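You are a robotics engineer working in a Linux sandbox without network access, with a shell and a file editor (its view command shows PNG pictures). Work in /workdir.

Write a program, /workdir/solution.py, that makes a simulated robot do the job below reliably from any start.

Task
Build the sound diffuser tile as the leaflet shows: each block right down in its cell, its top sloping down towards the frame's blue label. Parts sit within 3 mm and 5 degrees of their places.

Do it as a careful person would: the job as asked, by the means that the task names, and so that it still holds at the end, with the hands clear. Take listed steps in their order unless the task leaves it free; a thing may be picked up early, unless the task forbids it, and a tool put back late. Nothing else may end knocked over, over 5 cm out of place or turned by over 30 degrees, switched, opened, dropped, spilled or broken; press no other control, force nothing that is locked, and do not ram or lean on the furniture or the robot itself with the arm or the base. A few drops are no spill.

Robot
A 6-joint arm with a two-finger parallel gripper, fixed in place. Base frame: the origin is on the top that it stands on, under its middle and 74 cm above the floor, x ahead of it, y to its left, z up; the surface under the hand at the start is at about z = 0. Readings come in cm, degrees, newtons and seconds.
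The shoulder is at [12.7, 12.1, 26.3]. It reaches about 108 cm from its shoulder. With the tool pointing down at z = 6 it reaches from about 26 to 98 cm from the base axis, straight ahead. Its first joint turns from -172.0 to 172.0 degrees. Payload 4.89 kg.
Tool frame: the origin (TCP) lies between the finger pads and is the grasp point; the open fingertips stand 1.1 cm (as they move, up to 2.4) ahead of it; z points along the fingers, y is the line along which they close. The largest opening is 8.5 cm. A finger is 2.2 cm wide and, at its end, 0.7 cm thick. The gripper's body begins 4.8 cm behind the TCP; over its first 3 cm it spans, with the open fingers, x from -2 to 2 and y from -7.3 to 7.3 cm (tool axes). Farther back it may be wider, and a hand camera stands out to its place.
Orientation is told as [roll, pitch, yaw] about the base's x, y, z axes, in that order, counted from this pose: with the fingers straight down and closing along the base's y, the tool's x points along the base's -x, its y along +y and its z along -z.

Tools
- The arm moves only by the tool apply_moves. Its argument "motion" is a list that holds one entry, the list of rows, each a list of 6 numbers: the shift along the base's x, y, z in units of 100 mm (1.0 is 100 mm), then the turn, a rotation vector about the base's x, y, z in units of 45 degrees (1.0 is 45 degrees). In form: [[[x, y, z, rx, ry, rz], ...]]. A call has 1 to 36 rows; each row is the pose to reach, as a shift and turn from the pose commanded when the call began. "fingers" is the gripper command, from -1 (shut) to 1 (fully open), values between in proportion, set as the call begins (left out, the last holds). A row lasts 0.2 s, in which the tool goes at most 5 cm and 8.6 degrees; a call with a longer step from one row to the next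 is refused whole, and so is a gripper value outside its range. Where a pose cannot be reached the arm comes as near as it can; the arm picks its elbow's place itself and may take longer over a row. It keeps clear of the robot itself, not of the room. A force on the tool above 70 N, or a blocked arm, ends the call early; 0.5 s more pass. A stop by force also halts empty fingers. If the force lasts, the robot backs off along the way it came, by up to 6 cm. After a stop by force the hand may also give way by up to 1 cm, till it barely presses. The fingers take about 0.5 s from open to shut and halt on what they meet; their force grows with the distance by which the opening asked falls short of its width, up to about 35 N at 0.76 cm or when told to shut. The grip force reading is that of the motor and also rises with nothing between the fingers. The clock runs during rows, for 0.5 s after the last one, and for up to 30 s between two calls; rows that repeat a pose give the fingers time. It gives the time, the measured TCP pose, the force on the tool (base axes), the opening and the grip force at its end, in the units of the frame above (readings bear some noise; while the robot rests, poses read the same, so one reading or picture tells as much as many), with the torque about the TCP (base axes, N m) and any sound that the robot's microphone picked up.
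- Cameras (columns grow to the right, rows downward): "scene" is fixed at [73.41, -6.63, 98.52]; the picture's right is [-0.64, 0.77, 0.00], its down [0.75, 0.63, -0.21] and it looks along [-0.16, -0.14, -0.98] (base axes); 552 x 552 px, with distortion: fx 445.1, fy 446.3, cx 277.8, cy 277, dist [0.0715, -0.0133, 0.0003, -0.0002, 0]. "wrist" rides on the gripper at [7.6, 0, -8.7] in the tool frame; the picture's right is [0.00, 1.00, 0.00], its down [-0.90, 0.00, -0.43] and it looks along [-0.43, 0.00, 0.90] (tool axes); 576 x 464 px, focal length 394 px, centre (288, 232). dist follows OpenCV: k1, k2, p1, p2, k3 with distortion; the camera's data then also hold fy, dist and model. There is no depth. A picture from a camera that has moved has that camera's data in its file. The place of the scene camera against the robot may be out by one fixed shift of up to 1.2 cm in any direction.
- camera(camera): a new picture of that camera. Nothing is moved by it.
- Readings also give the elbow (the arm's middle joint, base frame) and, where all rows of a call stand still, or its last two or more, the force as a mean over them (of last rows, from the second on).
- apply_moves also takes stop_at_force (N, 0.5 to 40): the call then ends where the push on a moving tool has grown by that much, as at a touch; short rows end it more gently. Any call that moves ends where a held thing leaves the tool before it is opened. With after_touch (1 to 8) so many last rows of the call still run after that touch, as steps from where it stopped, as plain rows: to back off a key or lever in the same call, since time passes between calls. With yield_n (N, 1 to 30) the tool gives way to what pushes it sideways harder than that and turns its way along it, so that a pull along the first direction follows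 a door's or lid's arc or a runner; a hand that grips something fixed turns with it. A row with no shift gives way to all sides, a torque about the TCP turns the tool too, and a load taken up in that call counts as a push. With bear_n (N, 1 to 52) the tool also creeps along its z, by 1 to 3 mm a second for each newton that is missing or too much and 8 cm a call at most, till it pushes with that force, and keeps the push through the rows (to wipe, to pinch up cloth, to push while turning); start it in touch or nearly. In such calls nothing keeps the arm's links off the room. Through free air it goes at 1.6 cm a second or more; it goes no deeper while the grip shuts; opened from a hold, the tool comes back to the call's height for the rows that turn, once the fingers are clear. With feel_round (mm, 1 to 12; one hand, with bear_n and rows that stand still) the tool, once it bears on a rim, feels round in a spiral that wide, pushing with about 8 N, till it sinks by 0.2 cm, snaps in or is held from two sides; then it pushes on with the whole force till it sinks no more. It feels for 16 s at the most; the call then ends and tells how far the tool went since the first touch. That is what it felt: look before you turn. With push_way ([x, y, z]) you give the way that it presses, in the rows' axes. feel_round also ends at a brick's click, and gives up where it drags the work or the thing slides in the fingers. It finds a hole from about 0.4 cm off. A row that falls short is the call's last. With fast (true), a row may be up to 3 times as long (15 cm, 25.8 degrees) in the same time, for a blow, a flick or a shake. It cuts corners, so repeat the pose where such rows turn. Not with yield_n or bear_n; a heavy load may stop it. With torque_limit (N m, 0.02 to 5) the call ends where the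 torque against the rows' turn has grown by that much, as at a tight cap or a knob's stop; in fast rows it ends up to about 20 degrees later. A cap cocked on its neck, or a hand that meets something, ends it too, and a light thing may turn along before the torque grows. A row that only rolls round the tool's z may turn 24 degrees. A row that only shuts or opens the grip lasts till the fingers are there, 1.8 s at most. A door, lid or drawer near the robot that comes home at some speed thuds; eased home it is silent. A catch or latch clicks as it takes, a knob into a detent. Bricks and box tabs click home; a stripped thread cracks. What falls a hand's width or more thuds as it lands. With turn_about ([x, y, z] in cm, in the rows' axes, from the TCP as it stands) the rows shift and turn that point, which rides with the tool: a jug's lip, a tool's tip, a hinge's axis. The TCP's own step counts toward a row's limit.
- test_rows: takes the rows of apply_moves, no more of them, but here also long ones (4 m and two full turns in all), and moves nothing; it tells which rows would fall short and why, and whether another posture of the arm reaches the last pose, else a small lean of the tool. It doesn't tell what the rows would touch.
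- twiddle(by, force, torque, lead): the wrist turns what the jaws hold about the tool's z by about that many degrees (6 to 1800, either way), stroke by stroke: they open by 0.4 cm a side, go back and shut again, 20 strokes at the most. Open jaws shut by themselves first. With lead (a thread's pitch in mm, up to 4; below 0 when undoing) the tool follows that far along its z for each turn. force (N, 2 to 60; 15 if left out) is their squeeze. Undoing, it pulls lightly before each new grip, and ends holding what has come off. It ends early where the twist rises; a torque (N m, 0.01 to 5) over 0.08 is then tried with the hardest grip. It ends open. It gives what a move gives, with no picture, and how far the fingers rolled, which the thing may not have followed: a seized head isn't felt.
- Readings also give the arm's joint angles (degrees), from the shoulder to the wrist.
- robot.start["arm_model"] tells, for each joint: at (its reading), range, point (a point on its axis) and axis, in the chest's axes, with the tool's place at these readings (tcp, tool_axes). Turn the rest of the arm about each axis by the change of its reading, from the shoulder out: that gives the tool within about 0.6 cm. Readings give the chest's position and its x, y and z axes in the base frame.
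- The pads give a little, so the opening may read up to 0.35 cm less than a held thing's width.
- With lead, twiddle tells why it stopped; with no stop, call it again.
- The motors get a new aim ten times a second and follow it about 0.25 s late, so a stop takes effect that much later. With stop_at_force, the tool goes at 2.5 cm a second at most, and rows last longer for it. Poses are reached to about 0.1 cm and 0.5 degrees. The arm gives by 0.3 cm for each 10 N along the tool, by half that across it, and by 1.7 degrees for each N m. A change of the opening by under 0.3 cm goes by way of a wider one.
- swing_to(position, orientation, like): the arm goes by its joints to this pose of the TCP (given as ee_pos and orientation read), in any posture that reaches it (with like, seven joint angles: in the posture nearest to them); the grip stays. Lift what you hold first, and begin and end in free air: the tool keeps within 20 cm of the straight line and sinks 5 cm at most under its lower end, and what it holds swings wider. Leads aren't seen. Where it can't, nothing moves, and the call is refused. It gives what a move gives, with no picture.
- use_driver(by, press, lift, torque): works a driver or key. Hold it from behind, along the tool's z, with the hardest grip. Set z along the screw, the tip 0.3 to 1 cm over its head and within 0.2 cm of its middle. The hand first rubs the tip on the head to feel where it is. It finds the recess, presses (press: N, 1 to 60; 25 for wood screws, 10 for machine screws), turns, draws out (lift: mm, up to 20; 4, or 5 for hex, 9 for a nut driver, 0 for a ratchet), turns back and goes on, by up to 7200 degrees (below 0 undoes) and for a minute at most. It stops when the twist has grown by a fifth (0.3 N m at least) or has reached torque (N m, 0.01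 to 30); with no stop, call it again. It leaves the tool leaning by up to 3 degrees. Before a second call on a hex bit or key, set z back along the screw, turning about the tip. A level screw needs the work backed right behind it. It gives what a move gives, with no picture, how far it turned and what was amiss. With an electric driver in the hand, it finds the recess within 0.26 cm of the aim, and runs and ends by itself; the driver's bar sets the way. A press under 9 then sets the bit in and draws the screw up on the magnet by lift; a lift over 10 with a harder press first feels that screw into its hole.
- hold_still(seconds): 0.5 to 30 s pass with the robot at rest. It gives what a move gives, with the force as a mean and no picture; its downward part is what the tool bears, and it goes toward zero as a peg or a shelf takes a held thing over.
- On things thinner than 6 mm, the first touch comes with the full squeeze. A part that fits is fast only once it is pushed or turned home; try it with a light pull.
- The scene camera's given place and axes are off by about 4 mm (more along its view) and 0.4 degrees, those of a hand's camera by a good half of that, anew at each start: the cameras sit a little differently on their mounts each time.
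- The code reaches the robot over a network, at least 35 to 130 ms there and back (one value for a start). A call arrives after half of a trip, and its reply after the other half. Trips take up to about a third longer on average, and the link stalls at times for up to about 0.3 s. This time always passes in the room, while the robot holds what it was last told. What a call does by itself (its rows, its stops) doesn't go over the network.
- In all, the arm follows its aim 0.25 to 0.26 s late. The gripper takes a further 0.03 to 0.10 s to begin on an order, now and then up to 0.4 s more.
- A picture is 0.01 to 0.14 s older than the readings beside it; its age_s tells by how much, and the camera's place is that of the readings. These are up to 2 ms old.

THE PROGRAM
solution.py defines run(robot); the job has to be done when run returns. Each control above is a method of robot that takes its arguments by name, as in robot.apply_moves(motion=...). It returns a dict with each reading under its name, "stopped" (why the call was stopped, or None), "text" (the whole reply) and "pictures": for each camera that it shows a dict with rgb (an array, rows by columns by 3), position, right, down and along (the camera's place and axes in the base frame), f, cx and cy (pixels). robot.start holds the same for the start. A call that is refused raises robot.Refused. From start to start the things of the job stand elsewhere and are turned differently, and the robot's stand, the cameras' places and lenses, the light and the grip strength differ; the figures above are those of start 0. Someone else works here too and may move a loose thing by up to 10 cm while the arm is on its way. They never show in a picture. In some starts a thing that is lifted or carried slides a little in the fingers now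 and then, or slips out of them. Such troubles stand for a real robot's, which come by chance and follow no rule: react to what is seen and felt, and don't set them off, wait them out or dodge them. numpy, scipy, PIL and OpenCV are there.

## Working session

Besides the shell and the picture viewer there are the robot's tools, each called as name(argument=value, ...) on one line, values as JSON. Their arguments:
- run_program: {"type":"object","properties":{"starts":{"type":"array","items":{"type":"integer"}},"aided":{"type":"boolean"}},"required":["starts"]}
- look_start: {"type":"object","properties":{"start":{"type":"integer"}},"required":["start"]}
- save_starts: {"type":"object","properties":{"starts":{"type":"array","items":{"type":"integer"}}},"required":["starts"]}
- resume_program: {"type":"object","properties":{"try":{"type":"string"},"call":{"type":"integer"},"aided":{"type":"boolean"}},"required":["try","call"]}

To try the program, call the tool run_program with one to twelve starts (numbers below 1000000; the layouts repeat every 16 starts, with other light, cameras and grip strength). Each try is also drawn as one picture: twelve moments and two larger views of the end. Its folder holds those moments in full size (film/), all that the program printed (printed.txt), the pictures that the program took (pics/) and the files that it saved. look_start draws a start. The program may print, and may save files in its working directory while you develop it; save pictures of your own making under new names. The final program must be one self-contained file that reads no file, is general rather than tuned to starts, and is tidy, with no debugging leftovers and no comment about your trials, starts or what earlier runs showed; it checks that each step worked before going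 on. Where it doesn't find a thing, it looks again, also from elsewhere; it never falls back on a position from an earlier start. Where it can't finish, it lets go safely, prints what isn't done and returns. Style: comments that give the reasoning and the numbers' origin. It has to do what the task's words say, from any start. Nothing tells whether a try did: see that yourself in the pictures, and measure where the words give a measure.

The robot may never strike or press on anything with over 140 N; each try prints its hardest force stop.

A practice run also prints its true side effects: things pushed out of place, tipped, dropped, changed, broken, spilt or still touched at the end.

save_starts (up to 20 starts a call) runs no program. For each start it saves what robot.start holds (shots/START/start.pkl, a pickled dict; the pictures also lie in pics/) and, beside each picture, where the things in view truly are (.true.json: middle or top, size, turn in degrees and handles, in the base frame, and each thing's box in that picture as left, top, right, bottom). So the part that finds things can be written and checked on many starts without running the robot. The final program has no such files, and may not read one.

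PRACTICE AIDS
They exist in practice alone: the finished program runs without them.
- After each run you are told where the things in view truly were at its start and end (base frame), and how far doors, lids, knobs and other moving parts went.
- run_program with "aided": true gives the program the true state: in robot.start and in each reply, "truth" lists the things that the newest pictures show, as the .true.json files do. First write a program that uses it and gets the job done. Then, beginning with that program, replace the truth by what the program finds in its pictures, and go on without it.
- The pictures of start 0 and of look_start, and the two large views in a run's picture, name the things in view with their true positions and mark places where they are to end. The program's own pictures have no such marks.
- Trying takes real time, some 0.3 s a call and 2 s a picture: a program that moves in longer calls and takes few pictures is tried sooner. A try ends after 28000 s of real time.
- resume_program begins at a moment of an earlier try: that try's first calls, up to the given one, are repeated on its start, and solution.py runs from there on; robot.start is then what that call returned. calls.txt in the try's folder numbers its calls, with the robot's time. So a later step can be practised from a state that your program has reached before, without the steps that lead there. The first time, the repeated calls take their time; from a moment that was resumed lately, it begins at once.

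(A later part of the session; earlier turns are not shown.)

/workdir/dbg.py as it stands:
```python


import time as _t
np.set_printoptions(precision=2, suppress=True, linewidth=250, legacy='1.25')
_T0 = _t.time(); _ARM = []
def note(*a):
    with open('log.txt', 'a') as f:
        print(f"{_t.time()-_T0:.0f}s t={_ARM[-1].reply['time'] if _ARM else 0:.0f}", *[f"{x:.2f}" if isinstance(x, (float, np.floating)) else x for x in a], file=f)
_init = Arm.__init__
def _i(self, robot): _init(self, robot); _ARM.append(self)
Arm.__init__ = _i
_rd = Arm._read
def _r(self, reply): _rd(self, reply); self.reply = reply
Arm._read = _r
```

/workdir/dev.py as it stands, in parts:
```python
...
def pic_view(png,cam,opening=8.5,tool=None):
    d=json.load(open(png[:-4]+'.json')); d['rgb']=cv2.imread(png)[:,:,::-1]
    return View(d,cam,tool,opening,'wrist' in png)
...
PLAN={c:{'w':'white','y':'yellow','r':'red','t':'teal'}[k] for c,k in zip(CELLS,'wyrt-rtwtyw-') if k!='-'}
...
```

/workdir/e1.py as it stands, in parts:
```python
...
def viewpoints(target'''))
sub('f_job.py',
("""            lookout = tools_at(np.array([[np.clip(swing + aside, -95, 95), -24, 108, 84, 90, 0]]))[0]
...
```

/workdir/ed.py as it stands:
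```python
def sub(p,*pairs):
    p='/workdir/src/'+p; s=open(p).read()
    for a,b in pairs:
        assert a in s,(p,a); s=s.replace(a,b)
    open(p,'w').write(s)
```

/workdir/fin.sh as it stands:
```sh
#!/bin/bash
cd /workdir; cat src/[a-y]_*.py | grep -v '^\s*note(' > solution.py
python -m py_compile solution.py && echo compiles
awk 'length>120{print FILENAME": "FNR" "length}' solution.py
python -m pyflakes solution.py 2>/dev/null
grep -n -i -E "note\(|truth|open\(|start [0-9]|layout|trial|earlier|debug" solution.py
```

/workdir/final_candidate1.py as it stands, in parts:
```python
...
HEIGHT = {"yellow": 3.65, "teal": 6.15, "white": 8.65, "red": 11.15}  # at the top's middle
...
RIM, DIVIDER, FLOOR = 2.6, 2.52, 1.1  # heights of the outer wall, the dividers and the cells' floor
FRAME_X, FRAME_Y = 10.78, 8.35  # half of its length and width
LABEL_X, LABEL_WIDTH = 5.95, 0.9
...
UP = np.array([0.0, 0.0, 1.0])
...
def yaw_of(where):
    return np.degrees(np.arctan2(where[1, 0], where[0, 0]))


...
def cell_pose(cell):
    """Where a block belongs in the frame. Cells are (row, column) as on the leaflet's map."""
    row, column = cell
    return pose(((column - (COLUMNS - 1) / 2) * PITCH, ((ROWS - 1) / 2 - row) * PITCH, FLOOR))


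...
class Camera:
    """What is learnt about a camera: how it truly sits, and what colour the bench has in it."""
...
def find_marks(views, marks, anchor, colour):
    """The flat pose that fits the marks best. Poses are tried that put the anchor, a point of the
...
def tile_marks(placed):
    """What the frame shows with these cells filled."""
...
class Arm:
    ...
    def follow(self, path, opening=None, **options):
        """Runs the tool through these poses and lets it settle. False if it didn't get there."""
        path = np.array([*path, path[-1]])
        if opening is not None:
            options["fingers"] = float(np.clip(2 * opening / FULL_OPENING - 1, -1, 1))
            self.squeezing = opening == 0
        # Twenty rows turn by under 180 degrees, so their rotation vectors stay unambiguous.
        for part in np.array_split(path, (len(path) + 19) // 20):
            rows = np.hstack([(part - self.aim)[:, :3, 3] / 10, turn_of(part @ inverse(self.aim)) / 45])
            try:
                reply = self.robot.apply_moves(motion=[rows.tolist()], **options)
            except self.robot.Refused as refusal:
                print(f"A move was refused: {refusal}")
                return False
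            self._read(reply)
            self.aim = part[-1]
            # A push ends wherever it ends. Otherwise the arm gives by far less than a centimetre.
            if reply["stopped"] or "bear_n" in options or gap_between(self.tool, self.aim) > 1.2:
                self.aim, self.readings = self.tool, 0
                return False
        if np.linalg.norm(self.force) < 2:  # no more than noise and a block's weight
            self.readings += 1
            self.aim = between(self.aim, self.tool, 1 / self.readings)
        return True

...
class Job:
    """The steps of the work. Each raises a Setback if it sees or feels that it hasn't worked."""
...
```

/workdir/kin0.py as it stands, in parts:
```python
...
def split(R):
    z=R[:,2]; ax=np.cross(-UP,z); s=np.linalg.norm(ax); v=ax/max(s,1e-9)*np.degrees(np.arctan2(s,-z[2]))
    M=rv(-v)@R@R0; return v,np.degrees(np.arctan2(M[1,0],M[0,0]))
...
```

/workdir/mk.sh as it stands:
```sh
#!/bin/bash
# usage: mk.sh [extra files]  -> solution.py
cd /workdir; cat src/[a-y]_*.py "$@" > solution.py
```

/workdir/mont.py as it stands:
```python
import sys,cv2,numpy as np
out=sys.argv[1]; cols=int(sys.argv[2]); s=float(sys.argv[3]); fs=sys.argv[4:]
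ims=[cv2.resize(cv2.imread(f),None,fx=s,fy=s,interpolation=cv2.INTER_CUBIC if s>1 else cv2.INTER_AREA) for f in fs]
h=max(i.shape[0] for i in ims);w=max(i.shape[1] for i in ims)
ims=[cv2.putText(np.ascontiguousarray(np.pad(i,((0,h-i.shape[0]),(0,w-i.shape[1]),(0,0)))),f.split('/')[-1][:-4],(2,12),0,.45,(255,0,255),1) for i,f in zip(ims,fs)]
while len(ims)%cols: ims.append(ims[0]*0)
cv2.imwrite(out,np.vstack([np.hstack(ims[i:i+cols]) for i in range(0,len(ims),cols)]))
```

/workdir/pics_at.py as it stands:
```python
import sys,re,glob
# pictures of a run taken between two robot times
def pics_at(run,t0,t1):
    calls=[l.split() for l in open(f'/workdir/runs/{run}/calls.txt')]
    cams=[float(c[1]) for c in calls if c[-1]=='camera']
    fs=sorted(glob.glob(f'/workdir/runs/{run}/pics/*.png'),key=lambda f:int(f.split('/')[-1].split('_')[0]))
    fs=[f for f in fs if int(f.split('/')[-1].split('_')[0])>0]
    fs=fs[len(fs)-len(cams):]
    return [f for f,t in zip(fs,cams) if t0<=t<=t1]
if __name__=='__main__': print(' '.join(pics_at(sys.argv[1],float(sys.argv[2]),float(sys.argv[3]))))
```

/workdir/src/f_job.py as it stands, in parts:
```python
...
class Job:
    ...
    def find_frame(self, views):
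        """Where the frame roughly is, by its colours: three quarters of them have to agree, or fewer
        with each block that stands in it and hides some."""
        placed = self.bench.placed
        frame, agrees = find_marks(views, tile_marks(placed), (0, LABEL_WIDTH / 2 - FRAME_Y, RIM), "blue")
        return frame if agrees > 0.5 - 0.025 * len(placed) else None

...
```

View /workdir/v/a.png

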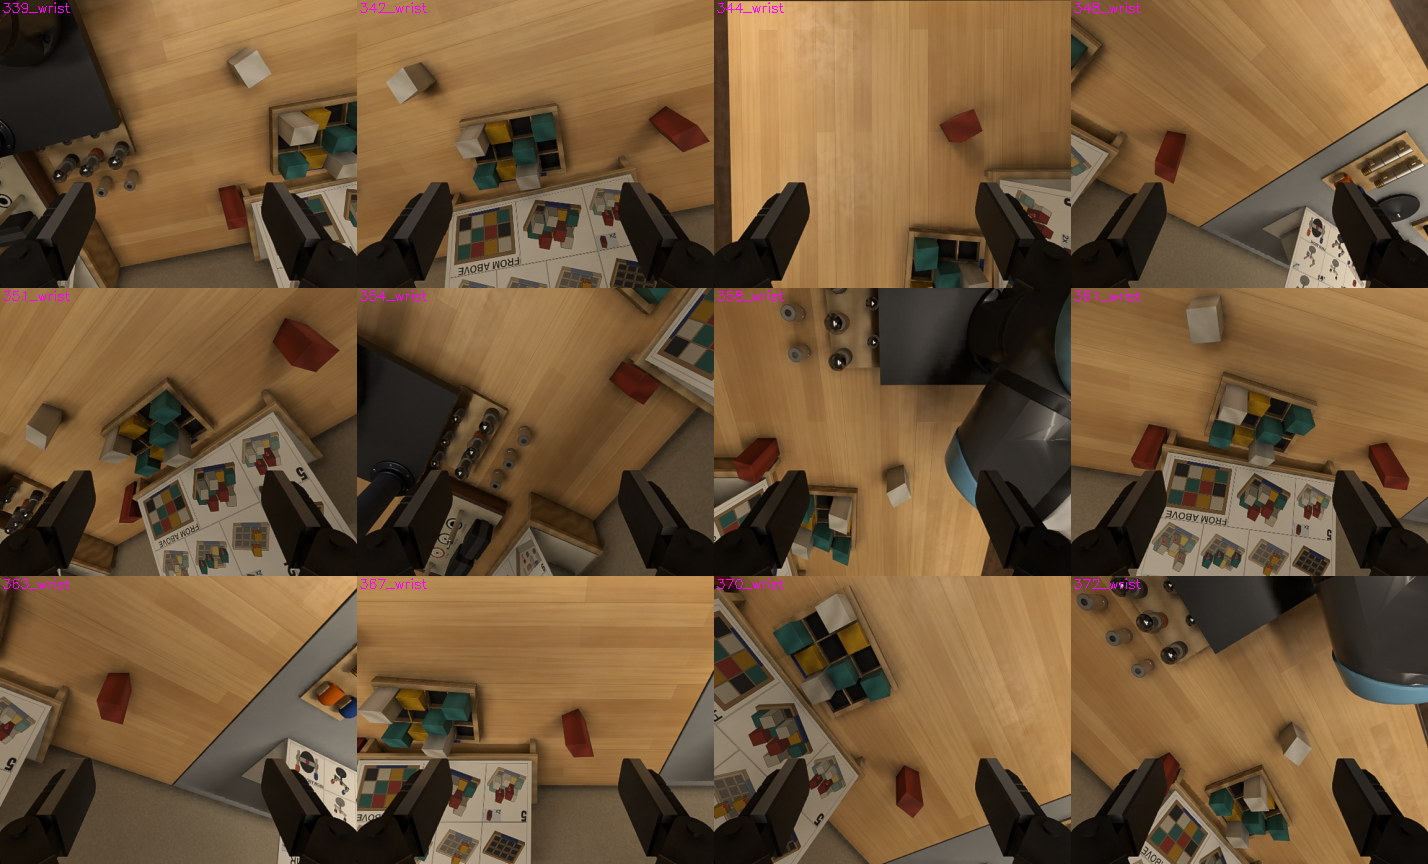

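```bash
cd /workdir; cat > e3.py <<'E'
from ed import sub
sub('f_job.py',
('''        with each block that stands in it and hides some."""
        placed = self.bench.placed
        frame, agrees = find_marks(views, tile_marks(placed), (0, LABEL_WIDTH / 2 - FRAME_Y, RIM), "blue")
''','''        with each block that stands in it and hides some. They may hide all of its label, so the search
        also sets out from the last block that isn't white like the leaflet."""
        placed = self.bench.placed
        label = (0, LABEL_WIDTH / 2 - FRAME_Y, RIM), "blue"
        tops = [(cell_pose(cell)[:3, 3] + HEIGHT[kind] * UP, kind) for cell, kind in placed.items() if kind != "white"]
        frame, agrees = max((find_marks(views, tile_marks(placed), *anchor) for anchor in (label, *tops[-1:])),
                            key=lambda result: result[1])
'''))
E
python e3.py; cat > t54.py <<'E'
exec(open('dev.py').read())
run='037_start181'; cam=Camera(.3)
V={int(f.split('/')[-1][:3]):pic_view(f,cam,8.5) for f in sorted(glob.glob(f'runs/{run}/pics/3[3-7]*_wrist.png')) if int(f.split('/')[-1][:3]) in (339,342,344,348,351,354,358,361,363,367,370,372)}
placed={c:PLAN[c] for k in ('yellow','teal') for c in PLAN if PLAN[c]==k}; placed.update({(2,2):'white',(0,0):'white'})
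for ks in ((339,342,344),(339,342,344,348,351,354),(339,342,344,348,351,354,358,361,363),(367,370,372)):
    vs=[V[k] for k in ks]
    for a in [((0, LABEL_WIDTH / 2 - FRAME_Y, RIM), "blue")]+[(cell_pose(c)[:3,3]+HEIGHT[k]*UP,k) for c,k in placed.items() if k!='white']:
        t=time.time(); f,g=find_marks(vs,tile_marks(placed),*a); print(len(ks),a[1],f[:2,3],round(yaw_of(f)),round(g,2),f'{time.time()-t:.1f}s',end=' | ')
    print('limit',0.5-.025*len(placed))
E
python t54.py
```

```text
3 blue [ 83.37 -89.2 ] -153 0.05 1.3s | 3 yellow [ 55.62 -37.98] -4 0.5 1.1s | 3 yellow [ 55.61 -37.98] -4 0.5 0.9s | 3 teal [ 55.63 -37.97] -4 0.5 1.2s | 3 teal [ 55.61 -37.97] -4 0.51 1.3s | 3 teal [ 55.61 -37.98] -4 0.5 1.2s | limit 0.32499999999999996
6 blue [177.44 -34.39] -17 0.0 1.7s | 6 yellow [ 55.62 -38.02] -4 0.5 2.2s | 6 yellow [ 55.65 -38.03] -4 0.49 3.1s | 6 teal [ 55.63 -38.02] -4 0.49 3.2s | 6 teal [ 55.46 -37.95] -3 0.5 3.6s | 6 teal [ 55.62 -37.98] -4 0.5 3.3s | limit 0.32499999999999996
9 blue [179.29 -34.98] -25 0.0 3.2s | 9 yellow [ 55.68 -38.01] -4 0.49 3.9s | 9 yellow [ 55.66 -37.99] -4 0.49 4.0s | 9 teal [ 55.67 -38.02] -4 0.49 6.7s | 9 teal [ 55.67 -38.  ] -4 0.49 6.6s | 9 teal [ 55.66 -38.  ] -4 0.49 4.9s | limit 0.32499999999999996
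3 blue [ 55.3  -38.06] -3 0.67 0.8s | 3 yellow [ 55.3  -38.05] -3 0.67 1.0s | 3 yellow [ 55.31 -38.05] -3 0.67 1.1s | 3 teal [ 55.29 -38.05] -3 0.67 1.4s | 3 teal [ 55.3  -38.05] -3 0.67 1.2s | 3 teal [ 55.32 -38.06] -3 0.66 1.4s | limit 0.32499999999999996
```

```bash
cd /workdir; cat > harness4.py <<'E'

_set_in = Job.set_in
def _s(self, cell):
    _set_in(self, cell)
    if len(self.bench.placed) >= 6 and not self.held: self.sure = False
Job.set_in = _s
_fm = find_marks
def find_marks(views, marks, anchor, colour):
    r = _fm(views, marks, anchor, colour)
    note("marks", colour, len(views), views[0].on_hand, r[1])
    return r
E
./mk.sh dbg.py harness4.py; awk '{print $1,$2,$4}' runs/037_start172/calls.txt | sed -n 20,125p | tr '\n' ';' | sed 's/apply_moves/m/g; s/camera/C/g'
```

```text
20 39.0 m;21 39.1 C;22 42.4 m;23 42.5 C;24 42.7 C;25 66.6 m;26 68.2 m;27 68.3 C;28 78.2 m;29 79.2 m;30 80.2 m;31 83.1 m;32 83.1 C;33 83.3 C;34 86.2 m;35 86.3 C;36 90.1 m;37 90.2 C;38 90.3 C;39 121.0 m;40 122.6 m;41 122.7 C;42 131.0 m;43 134.8 m;44 134.9 C;45 136.7 m;46 138.3 m;47 142.1 m;48 146.1 m;49 146.2 C;50 152.1 m;51 154.7 m;52 156.8 m;53 158.8 m;54 158.9 C;55 167.5 m;56 169.4 m;57 169.5 C;58 175.2 m;59 176.9 m;60 177.0 C;61 186.9 m;62 190.5 m;63 190.6 C;64 191.9 m;65 193.5 m;66 197.5 m;67 201.6 m;68 201.6 C;69 207.5 m;70 210.1 m;71 227.7 m;72 229.3 m;73 231.4 m;74 231.4 C;75 235.7 m;76 237.1 m;77 237.1 C;78 239.8 m;79 243.4 m;80 243.4 C;81 245.2 m;82 246.8 m;83 251.1 m;84 254.9 m;85 255.9 m;86 255.9 C;87 263.3 m;88 267.4 m;89 267.5 C;90 274.3 m;91 275.5 m;92 277.5 m;93 277.6 C;94 282.3 m;95 282.4 C;96 282.5 C;97 285.9 m;98 286.0 C;99 289.2 m;100 289.2 C;101 289.4 C;102 308.4 m;103 311.6 m;104 313.0 m;105 313.1 C;106 315.3 m;107 319.1 m;108 319.2 C;109 320.9 m;110 322.5 m;111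 326.7 m;112 330.7 m;113 334.8 m;114 334.9 C;115 340.9 m;116 343.5 m;117 345.5 m;118 347.5 m;119 347.6 C;120 350.5 m;121 351.9 m;122 352.0 C;123 354.2 m;124 357.8 m;125 357.9 C;
```

run_program(starts=[181,197,182,183,184,201])

```text
start 181: the program ran to its end; ended at 939 s after 351 calls; force stops 0; side effects: none; picture: runs/038_start181/film.png
truly, at the start (base frame, cm): diffuser frame middle [55.8, -41.3, 1.3], turned 3.0 degrees; short diffuser block middle [81.8, -24.9, 2.3], turned -120.0 degrees; short diffuser block middle [30.4, -24.1, 2.3], turned 167.0 degrees; medium diffuser block middle [47.9, -19.9, 3.5], turned 41.0 degrees; medium diffuser block middle [85.9, -8.2, 3.5], turned 95.0 degrees; medium diffuser block middle [39.7, -23.9, 3.5], turned 75.0 degrees; tall diffuser block middle [72.7, -33.5, 4.8], turned 44.0 degrees; tall diffuser block middle [26.7, -33.6, 4.8], turned 161.0 degrees; tall diffuser block middle [81.2, -42.5, 4.8], turned 42.0 degrees; tallest diffuser block middle [32.6, -46.3, 6.0], turned 20.0 degrees; tallest diffuser block middle [89.3, -40.3, 6.0], turned -60.0 degrees; valve shield middle [10.7, -37.5, 2.7], turned 0.0 degrees; leaflet middle [58.0, -57.4, 20.3], turned -180.0 degrees; output valve middle [11.4, -29.0, 5.5], turned -180.0 degrees; valve shield middle [3.7, -37.5, 2.7], turned 0.0 degrees; rectifier valve middle [5.2, -29.0, 5.7], turned -180.0 degrees
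truly, at the end (base frame, cm): diffuser frame middle [55.4, -38.1, 1.3], turned 4.0 degrees; short diffuser block middle [53.3, -43.1, 3.4], turned 4.0 degrees; short diffuser block middle [52.7, -33.4, 3.4], turned 3.0 degrees; medium diffuser block middle [62.4, -32.8, 4.6], turned 3.0 degrees; medium diffuser block middle [48.4, -43.5, 4.6], turned 4.0 degrees; medium diffuser block middle [57.9, -38.0, 4.6], turned 4.0 degrees; tall diffuser block middle [47.8, -33.7, 5.9], turned 4.0 degrees; tall diffuser block middle [58.2, -42.9, 5.9], turned 4.0 degrees; tall diffuser block middle [62.7, -37.7, 5.9], turned 4.0 degrees; tallest diffuser block middle [57.5, -33.1, 7.1], turned 3.0 degrees; tallest diffuser block middle [53.0, -38.3, 7.1], turned 3.0 degrees; leaflet middle [58.0, -57.4, 20.3], turned -180.0 degrees
Looking again: the block slipped out.
Looking again: the block slipped out.
Looking again: the block was lost in lifting it.
The tile is built.

start 197: the program ran to its end; ended at 712 s after 278 calls; force stops 0; side effects: none; picture: runs/038_start197/film.png
truly, at the start (base frame, cm): diffuser frame middle [55.8, -41.3, 1.3], turned 3.0 degrees; short diffuser block middle [81.8, -24.9, 2.3], turned -120.0 degrees; short diffuser block middle [30.4, -24.1, 2.3], turned 167.0 degrees; medium diffuser block middle [47.9, -19.9, 3.5], turned 41.0 degrees; medium diffuser block middle [85.9, -8.2, 3.5], turned 95.0 degrees; medium diffuser block middle [39.7, -23.9, 3.5], turned 75.0 degrees; tall diffuser block middle [72.7, -33.5, 4.8], turned 44.0 degrees; tall diffuser block middle [26.7, -33.6, 4.8], turned 161.0 degrees; tall diffuser block middle [81.2, -42.5, 4.8], turned 42.0 degrees; tallest diffuser block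 middle [89.3, -40.3, 6.0], turned -60.0 degrees; leaflet middle [58.0, -57.4, 20.3], turned 180.0 degrees; output valve middle [11.4, -29.0, 5.5], turned 180.0 degrees; small valve middle [8.4, -23.0, 3.9], turned 180.0 degrees
truly, at the end (base frame, cm): diffuser frame middle [55.7, -37.6, 1.3], turned 3.0 degrees; short diffuser block middle [53.5, -42.6, 3.4], turned 3.0 degrees; short diffuser block middle [53.0, -32.8, 3.4], turned 2.0 degrees; medium diffuser block middle [62.8, -32.3, 4.6], turned 3.0 degrees; medium diffuser block middle [48.7, -42.8, 4.6], turned 3.0 degrees; medium diffuser block middle [58.1, -37.4, 4.6], turned 2.0 degrees; tall diffuser block middle [48.1, -33.0, 5.9], turned 3.0 degrees; tall diffuser block middle [58.4, -42.3, 5.9], turned 3.0 degrees; tall diffuser block middle [63.0, -37.2, 5.9], turned 3.0 degrees; tallest diffuser block middle [57.9, -32.5, 7.1], turned 3.0 degrees; tallest diffuser block middle [53.3, -37.7, 7.1], turned 3.0 degrees; leaflet middle [58.0, -57.4, 20.3], turned 180.0 degrees
The tile is built.

start 182: the program ran to its end; ended at 708 s after 282 calls; force stops 0; side effects: none; picture: runs/038_start182/film.png
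truly, at the start (base frame, cm): diffuser frame middle [68.1, -34.8, 1.3], turned 35.0 degrees; short diffuser block middle [74.7, -14.5, 2.3], turned -94.0 degrees; short diffuser block middle [38.1, -20.7, 2.3], turned 148.0 degrees; medium diffuser block middle [62.3, -14.7, 3.5], turned 9.0 degrees; medium diffuser block middle [88.7, -10.4, 3.5], turned -114.0 degrees; medium diffuser block middle [47.1, -23.4, 3.5], turned 83.0 degrees; tall diffuser block middle [93.3, -29.2, 4.8], turned -44.0 degrees; tall diffuser block middle [33.1, -36.1, 4.8], turned -97.0 degrees; tall diffuser block middle [87.6, -39.5, 4.8], turned 23.0 degrees; tallest diffuser block middle [41.6, -31.3, 6.0], turned 170.0 degrees; tallest diffuser block middle [101.0, -38.4, 6.0], turned 34.0 degrees; output valve middle [21.4, -29.0, 5.5], turned -180.0 degrees; valve shield middle [20.7, -37.5, 2.7], turned 0.0 degrees; rectifier valve middle [15.2, -29.0, 5.7], turned -180.0 degrees; valve shield middle [13.7, -37.5, 2.7], turned 0.0 degrees; output valve middle [9.0, -29.0, 5.5], turned -180.0 degrees
truly, at the end (base frame, cm): diffuser frame middle [68.1, -34.1, 1.3], turned 28.0 degrees; short diffuser block middle [63.8, -30.9, 3.4], turned 28.0 degrees; short diffuser block middle [68.3, -39.6, 3.4], turned 28.0 degrees; medium diffuser block middle [72.4, -26.4, 4.6], turned 28.0 degrees; medium diffuser block middle [63.9, -41.9, 4.6], turned 28.0 degrees; medium diffuser block middle [70.3, -33.0, 4.6], turned 28.0 degrees; tall diffuser block middle [72.6, -37.4, 5.9], turned 28.0 degrees; tall diffuser block middle [74.7, -30.7, 5.9], turned 28.0 degrees; tall diffuser block middle [59.4, -33.2, 5.9], turned 28.0 degrees; tallest diffuser block middle [68.1, -28.7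, 7.1], turned 27.0 degrees; tallest diffuser block middle [66.0, -35.2, 7.1], turned 28.0 degrees; leaflet middle [68.6, -56.8, 20.3], turned -180.0 degrees
Looking again: a yellow block is not where it was.
The tile is built.

start 183: the program ran to its end; ended at 770 s after 320 calls; force stops 0; side effects: none; picture: runs/038_start183/film.png
truly, at the start (base frame, cm): diffuser frame middle [67.7, -35.8, 1.3], turned -98.0 degrees; short diffuser block middle [84.2, -23.1, 2.3], turned -118.0 degrees; short diffuser block middle [38.4, -23.2, 2.3], turned -151.0 degrees; medium diffuser block middle [51.5, -22.6, 3.5], turned 38.0 degrees; medium diffuser block middle [81.3, -7.5, 3.5], turned 167.0 degrees; medium diffuser block middle [48.5, -33.9, 3.5], turned 161.0 degrees; tall diffuser block middle [84.0, -39.3, 4.8], turned -161.0 degrees; tall diffuser block middle [40.4, -31.7, 4.8], turned 38.0 degrees; tall diffuser block middle [92.0, -33.1, 4.8], turned 19.0 degrees; tallest diffuser block middle [45.3, -41.8, 6.0], turned 174.0 degrees; tallest diffuser block middle [97.3, -25.5, 6.0], turned -144.0 degrees
truly, at the end (base frame, cm): diffuser frame middle [67.3, -34.0, 1.3], turned -82.0 degrees; short diffuser block middle [71.8, -31.0, 3.4], turned -82.0 degrees; short diffuser block middle [62.1, -32.3, 3.4], turned -82.0 degrees; medium diffuser block middle [67.7, -36.4, 4.6], turned -82.0 degrees; medium diffuser block middle [61.5, -27.4, 4.6], turned -82.0 degrees; medium diffuser block middle [73.2, -40.6, 4.6], turned -82.0 degrees; tall diffuser block middle [71.2, -26.1, 5.9], turned -82.0 degrees; tall diffuser block middle [62.8, -37.1, 5.9], turned -82.0 degrees; tall diffuser block middle [68.3,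 -41.3, 5.9], turned -82.0 degrees; tallest diffuser block middle [72.5, -35.8, 7.1], turned -82.0 degrees; tallest diffuser block middle [67.0, -31.6, 7.1], turned -83.0 degrees; leaflet middle [67.8, -56.8, 20.3], turned 179.0 degrees
Looking again: the block slipped out.
Looking again: the block slipped out.
Looking again: the block slipped out.
The tile is built.

start 184: the program ran to its end; ended at 596 s after 257 calls; force stops 0; side effects: none; picture: runs/038_start184/film.png
truly, at the start (base frame, cm): diffuser frame middle [47.6, -36.3, 1.3], turned -65.0 degrees; short diffuser block middle [67.1, -20.7, 2.3], turned -117.0 degrees; short diffuser block middle [14.6, -32.2, 2.3], turned -154.0 degrees; medium diffuser block middle [37.5, -16.1, 3.5], turned -52.0 degrees; medium diffuser block middle [80.0, -28.8, 3.5], turned -170.0 degrees; medium diffuser block middle [30.0, -25.1, 3.5], turned 62.0 degrees; tall diffuser block middle [65.8, -32.6, 4.8], turned -66.0 degrees; tall diffuser block middle [21.7, -40.7, 4.8], turned 18.0 degrees; tall diffuser block middle [68.4, -39.5, 4.8], turned -4.0 degrees; tallest diffuser block middle [28.8, -39.7, 6.0], turned -16.0 degrees; tallest diffuser block middle [78.4, -41.7, 6.0], turned 104.0 degrees
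truly, at the end (base frame, cm): diffuser frame middle [47.4, -36.4, 1.3], turned -65.0 degrees; short diffuser block middle [50.8, -32.1, 3.4], turned -66.0 degrees; short diffuser block middle [41.9, -36.2, 3.4], turned -65.0 degrees; medium diffuser block middle [48.4, -38.6, 4.6], turned -66.0 degrees; medium diffuser block middle [39.9, -31.7, 4.6], turned -65.0 degrees; medium diffuser block middle [54.9, -41.0, 4.6], turned -65.0 degrees; tall diffuser block middle [48.8, -27.7, 5.9], turned -66.0 degrees; tall diffuser block middle [50.4, -43.0, 5.9], turned -65.0 degrees; tall diffuser block middle [43.9, -40.6, 5.9], turned -65.0 degrees; tallest diffuser block middle [52.8, -36.6, 7.1], turned -65.0 degrees; tallest diffuser block middle [46.4, -34.1, 7.1], turned -66.0 degrees; leaflet middle [47.5, -57.5, 20.3], turned -178.0 degrees
Looking again: the block was lost in lifting it.
The tile is built.

start 201: the program ran to its end; ended at 800 s after 316 calls; force stops 0; side effects: none; picture: runs/038_start201/film.png
truly, at the start (base frame, cm): diffuser frame middle [59.4, -38.8, 1.3], turned 80.0 degrees; short diffuser block middle [69.8, -15.6, 2.3], turned -125.0 degrees; short diffuser block middle [30.4, -15.0, 2.3], turned -148.0 degrees; medium diffuser block middle [44.4, -22.6, 3.5], turned 132.0 degrees; medium diffuser block middle [85.3, -24.1, 3.5], turned 122.0 degrees; medium diffuser block middle [41.9, -33.3, 3.5], turned 90.0 degrees; tall diffuser block middle [74.6, -32.7, 4.8], turned -154.0 degrees; tall diffuser block middle [32.2, -43.7, 4.8], turned 87.0 degrees; tall diffuser block middle [78.9, -40.5, 4.8], turned 16.0 degrees; tallest diffuser block middle [41.6, -42.9, 6.0], turned 144.0 degrees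; tallest diffuser block middle [90.9, -37.0, 6.0], turned -172.0 degrees
truly, at the end (base frame, cm): diffuser frame middle [59.9, -34.8, 1.3], turned 95.0 degrees; short diffuser block middle [65.0, -36.8, 3.4], turned 95.0 degrees; short diffuser block middle [55.2, -37.6, 3.4], turned 95.0 degrees; medium diffuser block middle [59.7, -32.4, 4.6], turned 95.0 degrees; medium diffuser block middle [65.4, -41.7, 4.6], turned 95.0 degrees; medium diffuser block middle [54.4, -27.9, 4.6], turned 95.0 degrees; tall diffuser block middle [64.5, -31.9, 5.9], turned 95.0 degrees; tall diffuser block middle [59.3, -27.5, 5.9], turned 95.0 degrees; tall diffuser block middle [55.7, -42.5, 5.9], turned 95.0 degrees; tallest diffuser block middle [54.8, -32.8, 7.1], turned 95.0 degrees; tallest diffuser block middle [60.1, -37.2, 7.1], turned 95.0 degrees; leaflet middle [58.4, -57.4, 20.3], turned -179.0 degrees
Looking again: the block was lost in lifting it.
Looking again: the block was lost in lifting it.
Looking again: the block slipped out.
The tile is built.
```

```bash
cd /workdir; for r in runs/038*; do echo $r; python - $r <<'E'
import sys,re
L=open(sys.argv[1]+'/log.txt').read().split('\n'); out=[]; n=0
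for i,l in enumerate(L):
    w=l.split()
    if len(w)>2 and w[2]=='in': n+=1
    if len(w)>2 and w[2]=='marks' and w[3] in('blue',) and w[5]=='True':
        nx=L[i+1].split(); s=f'{n}:b{w[6]}'
        if nx[2]=='marks': s+=f'/{nx[3][0]}{nx[6]}'; nx=L[i+2].split()
        if nx[2]=='frame': s+=f' e{nx[3]}'
        out.append(s)
    if 'SETBACK' in l and 'lifting' in l: print('  ',l[:220])
print(' | '.join(out))
E
done; python mont.py v/a.png 4 0.62 $(python pics_at.py 037_start172 225 283 | tr ' ' '\n' | grep wrist | head -8)
```

```text
runs/038_start181
   839s t=751 SETBACK the block was lost in lifting it stopped in row 5: the held thing left the tool; the commanded pose is now the measured one [ 32.62 -46.28  14.12] 
0:b0.95/b1.00 e0.87 | 0:b1.00 e0.87 | 0:b0.92 e0.71 | 4:b0.76/t0.76 e0.71 | 4:b0.76/t0.76 e0.74 | 6:b0.56/t0.56 e0.68 | 7:b0.46/t0.46 e0.70 | 8:b0.35/t0.37 e0.62 | 8:b0.11/t0.36 e0.68 | 9:b0.10/r0.27 | 9:b0.72/r0.72 e0.57 | 10:b0.10/r0.28 e0.63
runs/038_start182
0:b1.00/b1.00 e0.84 | 0:b1.00 e0.84 | 0:b1.00 e0.80 | 0:b1.00 e0.80 | 6:b0.74/t0.74 e0.75 | 7:b0.60/t0.60 e0.72 | 8:b0.54/t0.54 e0.71 | 9:b0.51/r0.51 e0.69 | 10:b0.45/r0.45 e0.71
runs/038_start183
0:b1.00/b1.00 e0.88 | 0:b1.00 e0.88 | 0:b1.00 e0.85 | 0:b1.00 e0.82 | 4:b0.90/t0.90 e0.80 | 4:b0.87/t0.87 e0.79 | 6:b0.68/t0.69 e0.73 | 7:b0.70/t0.70 e0.70 | 8:b0.52/t0.52 e0.67 | 9:b0.43/r0.43 e0.68 | 10:b0.38/r0.38 e0.70
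runs/038_start184
   500s t=450 SETBACK the block was lost in lifting it stopped in row 5: the held thing left the tool; the commanded pose is now the measured one [ 28.74 -39.82  14.11] 
0:b1.00/b1.00 e0.88 | 0:b1.00 e0.88 | 0:b1.00 e0.85 | 7:b0.71/t0.71 e0.82 | 8:b0.52/t0.51 e0.76 | 9:b0.54/t0.55 e0.77 | 9:b0.68/t0.68 e0.78 | 10:b0.46/r0.45 e0.76 | 11:b0.41/r0.41 e0.74
runs/038_start197
0:b0.95/b1.00 e0.87 | 0:b1.00 e0.87 | 0:b0.95 e0.69 | 6:b0.54/t0.54 e0.63 | 7:b0.46/t0.46 e0.65 | 8:b0.04/t0.40 e0.65 | 9:b0.05/r0.31 e0.66 | 10:b0.05/r0.17 | 10:b0.25/r0.25 e0.64
runs/038_start201
   327s t=272 SETBACK the block was lost in lifting it stopped in row 5: the held thing left the tool; the commanded pose is now the measured one [ 44.32 -22.52   9.12] 
   645s t=551 SETBACK the block was lost in lifting it stopped in row 5: the held thing left the tool; the commanded pose is now the measured one [ 32.17 -43.63  12.49] 
0:b1.00/b0.99 e0.84 | 0:b0.99 e0.84 | 0:b0.99 e0.81 | 3:b0.91/t0.91 e0.80 | 6:b0.65/t0.65 e0.73 | 7:b0.56/t0.56 e0.72 | 7:b0.56/t0.56 e0.70 | 8:b0.65/t0.65 e0.66 | 9:b0.55/r0.55 e0.72 | 9:b0.77/r0.76 e0.67 | 10:b0.65/r0.65 e0.65
```

View /workdir/v/a.png

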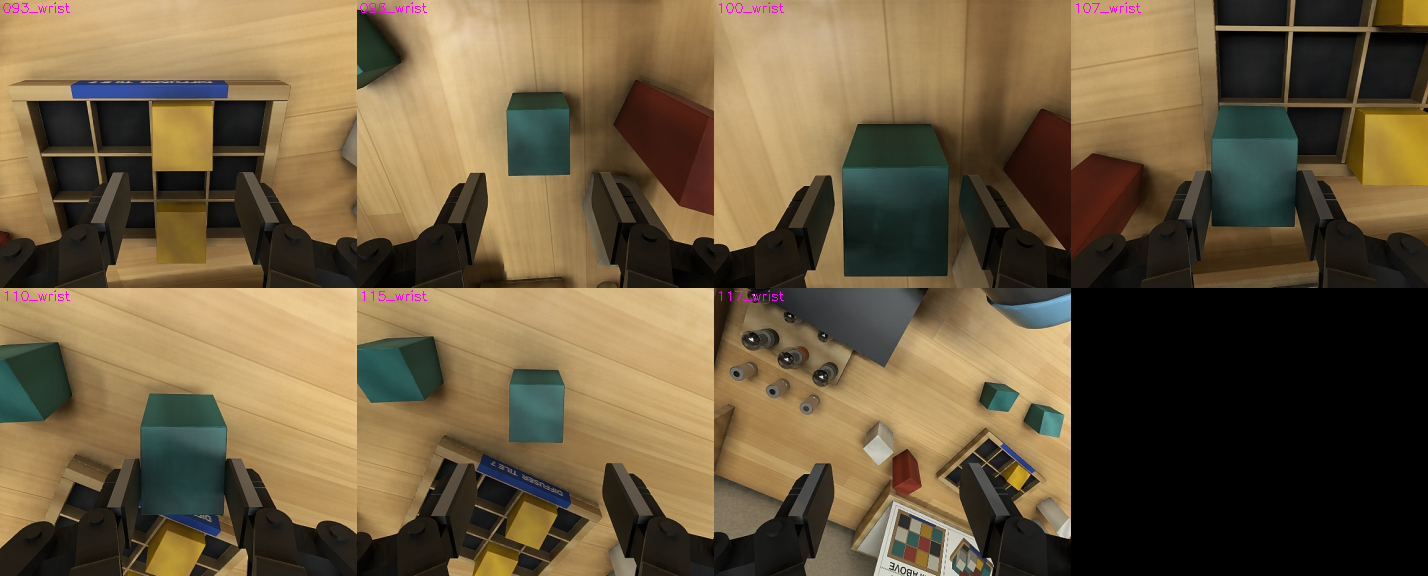

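```bash
cd /workdir; python - <<'E'
from ed import sub
sub('f_job.py',("agrees > 0.5 - 0.025 * len(placed)","agrees > 0.5 - 0.03 * len(placed)"))
E
./fin.sh; md5sum solution.py; cp solution.py final_candidate2.py; grep -n -A12 "def find_frame" solution.py; tail -18 solution.py
```

```text
compiles
f749c890e6b07d6e1a01d8b373bf2355  solution.py
1378:    def find_frame(self, views):
1379-        """Where the frame roughly is, by its colours: three quarters of them have to agree, or fewer
1380-        with each block that stands in it and hides some. They may hide all of its label, so the search
1381-        also sets out from the last block that isn't white like the leaflet."""
1382-        placed = self.bench.placed
1383-        label = (0, LABEL_WIDTH / 2 - FRAME_Y, RIM), "blue"
1384-        tops = [(cell_pose(cell)[:3, 3] + HEIGHT[kind] * UP, kind) for cell, kind in placed.items() if kind != "white"]
1385-        frame, agrees = max((find_marks(views, tile_marks(placed), *anchor) for anchor in (label, *tops[-1:])),
1386-                            key=lambda result: result[1])
1387-        return frame if agrees > 0.5 - 0.03 * len(placed) else None
1388-
1389-    def fit_frame(self, views, hidden_by=(), reaches=(6, 4, 3, 2, 2), calibrate=False):
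1390-        """Where the frame exactly is, by its edges. Even from afar and full of blocks it meets about
            self.arm.go(raised(self.arm.aim, -self.lowest(self.arm.aim)), 0.5, stop_at_force=TOUCH)
            self.let_go(NARROW_PLAY)
        self.back_away()


def run(robot):
    job = Job(robot)
    if job.build():
        print("The tile is built.")
        return
    job.give_up()
    bench = job.bench
    if not bench.plan:
        print("Not done: the leaflet wasn't read, so no block is set in.")
    for row, column in bench.open_cells():
        print(f"Not done: the {bench.plan[row, column]} block in row {row + 1}, column {column + 1} of the map.")
    if bench.plan and not bench.open_cells():
        print("Not done: the last check of the tile.")
```

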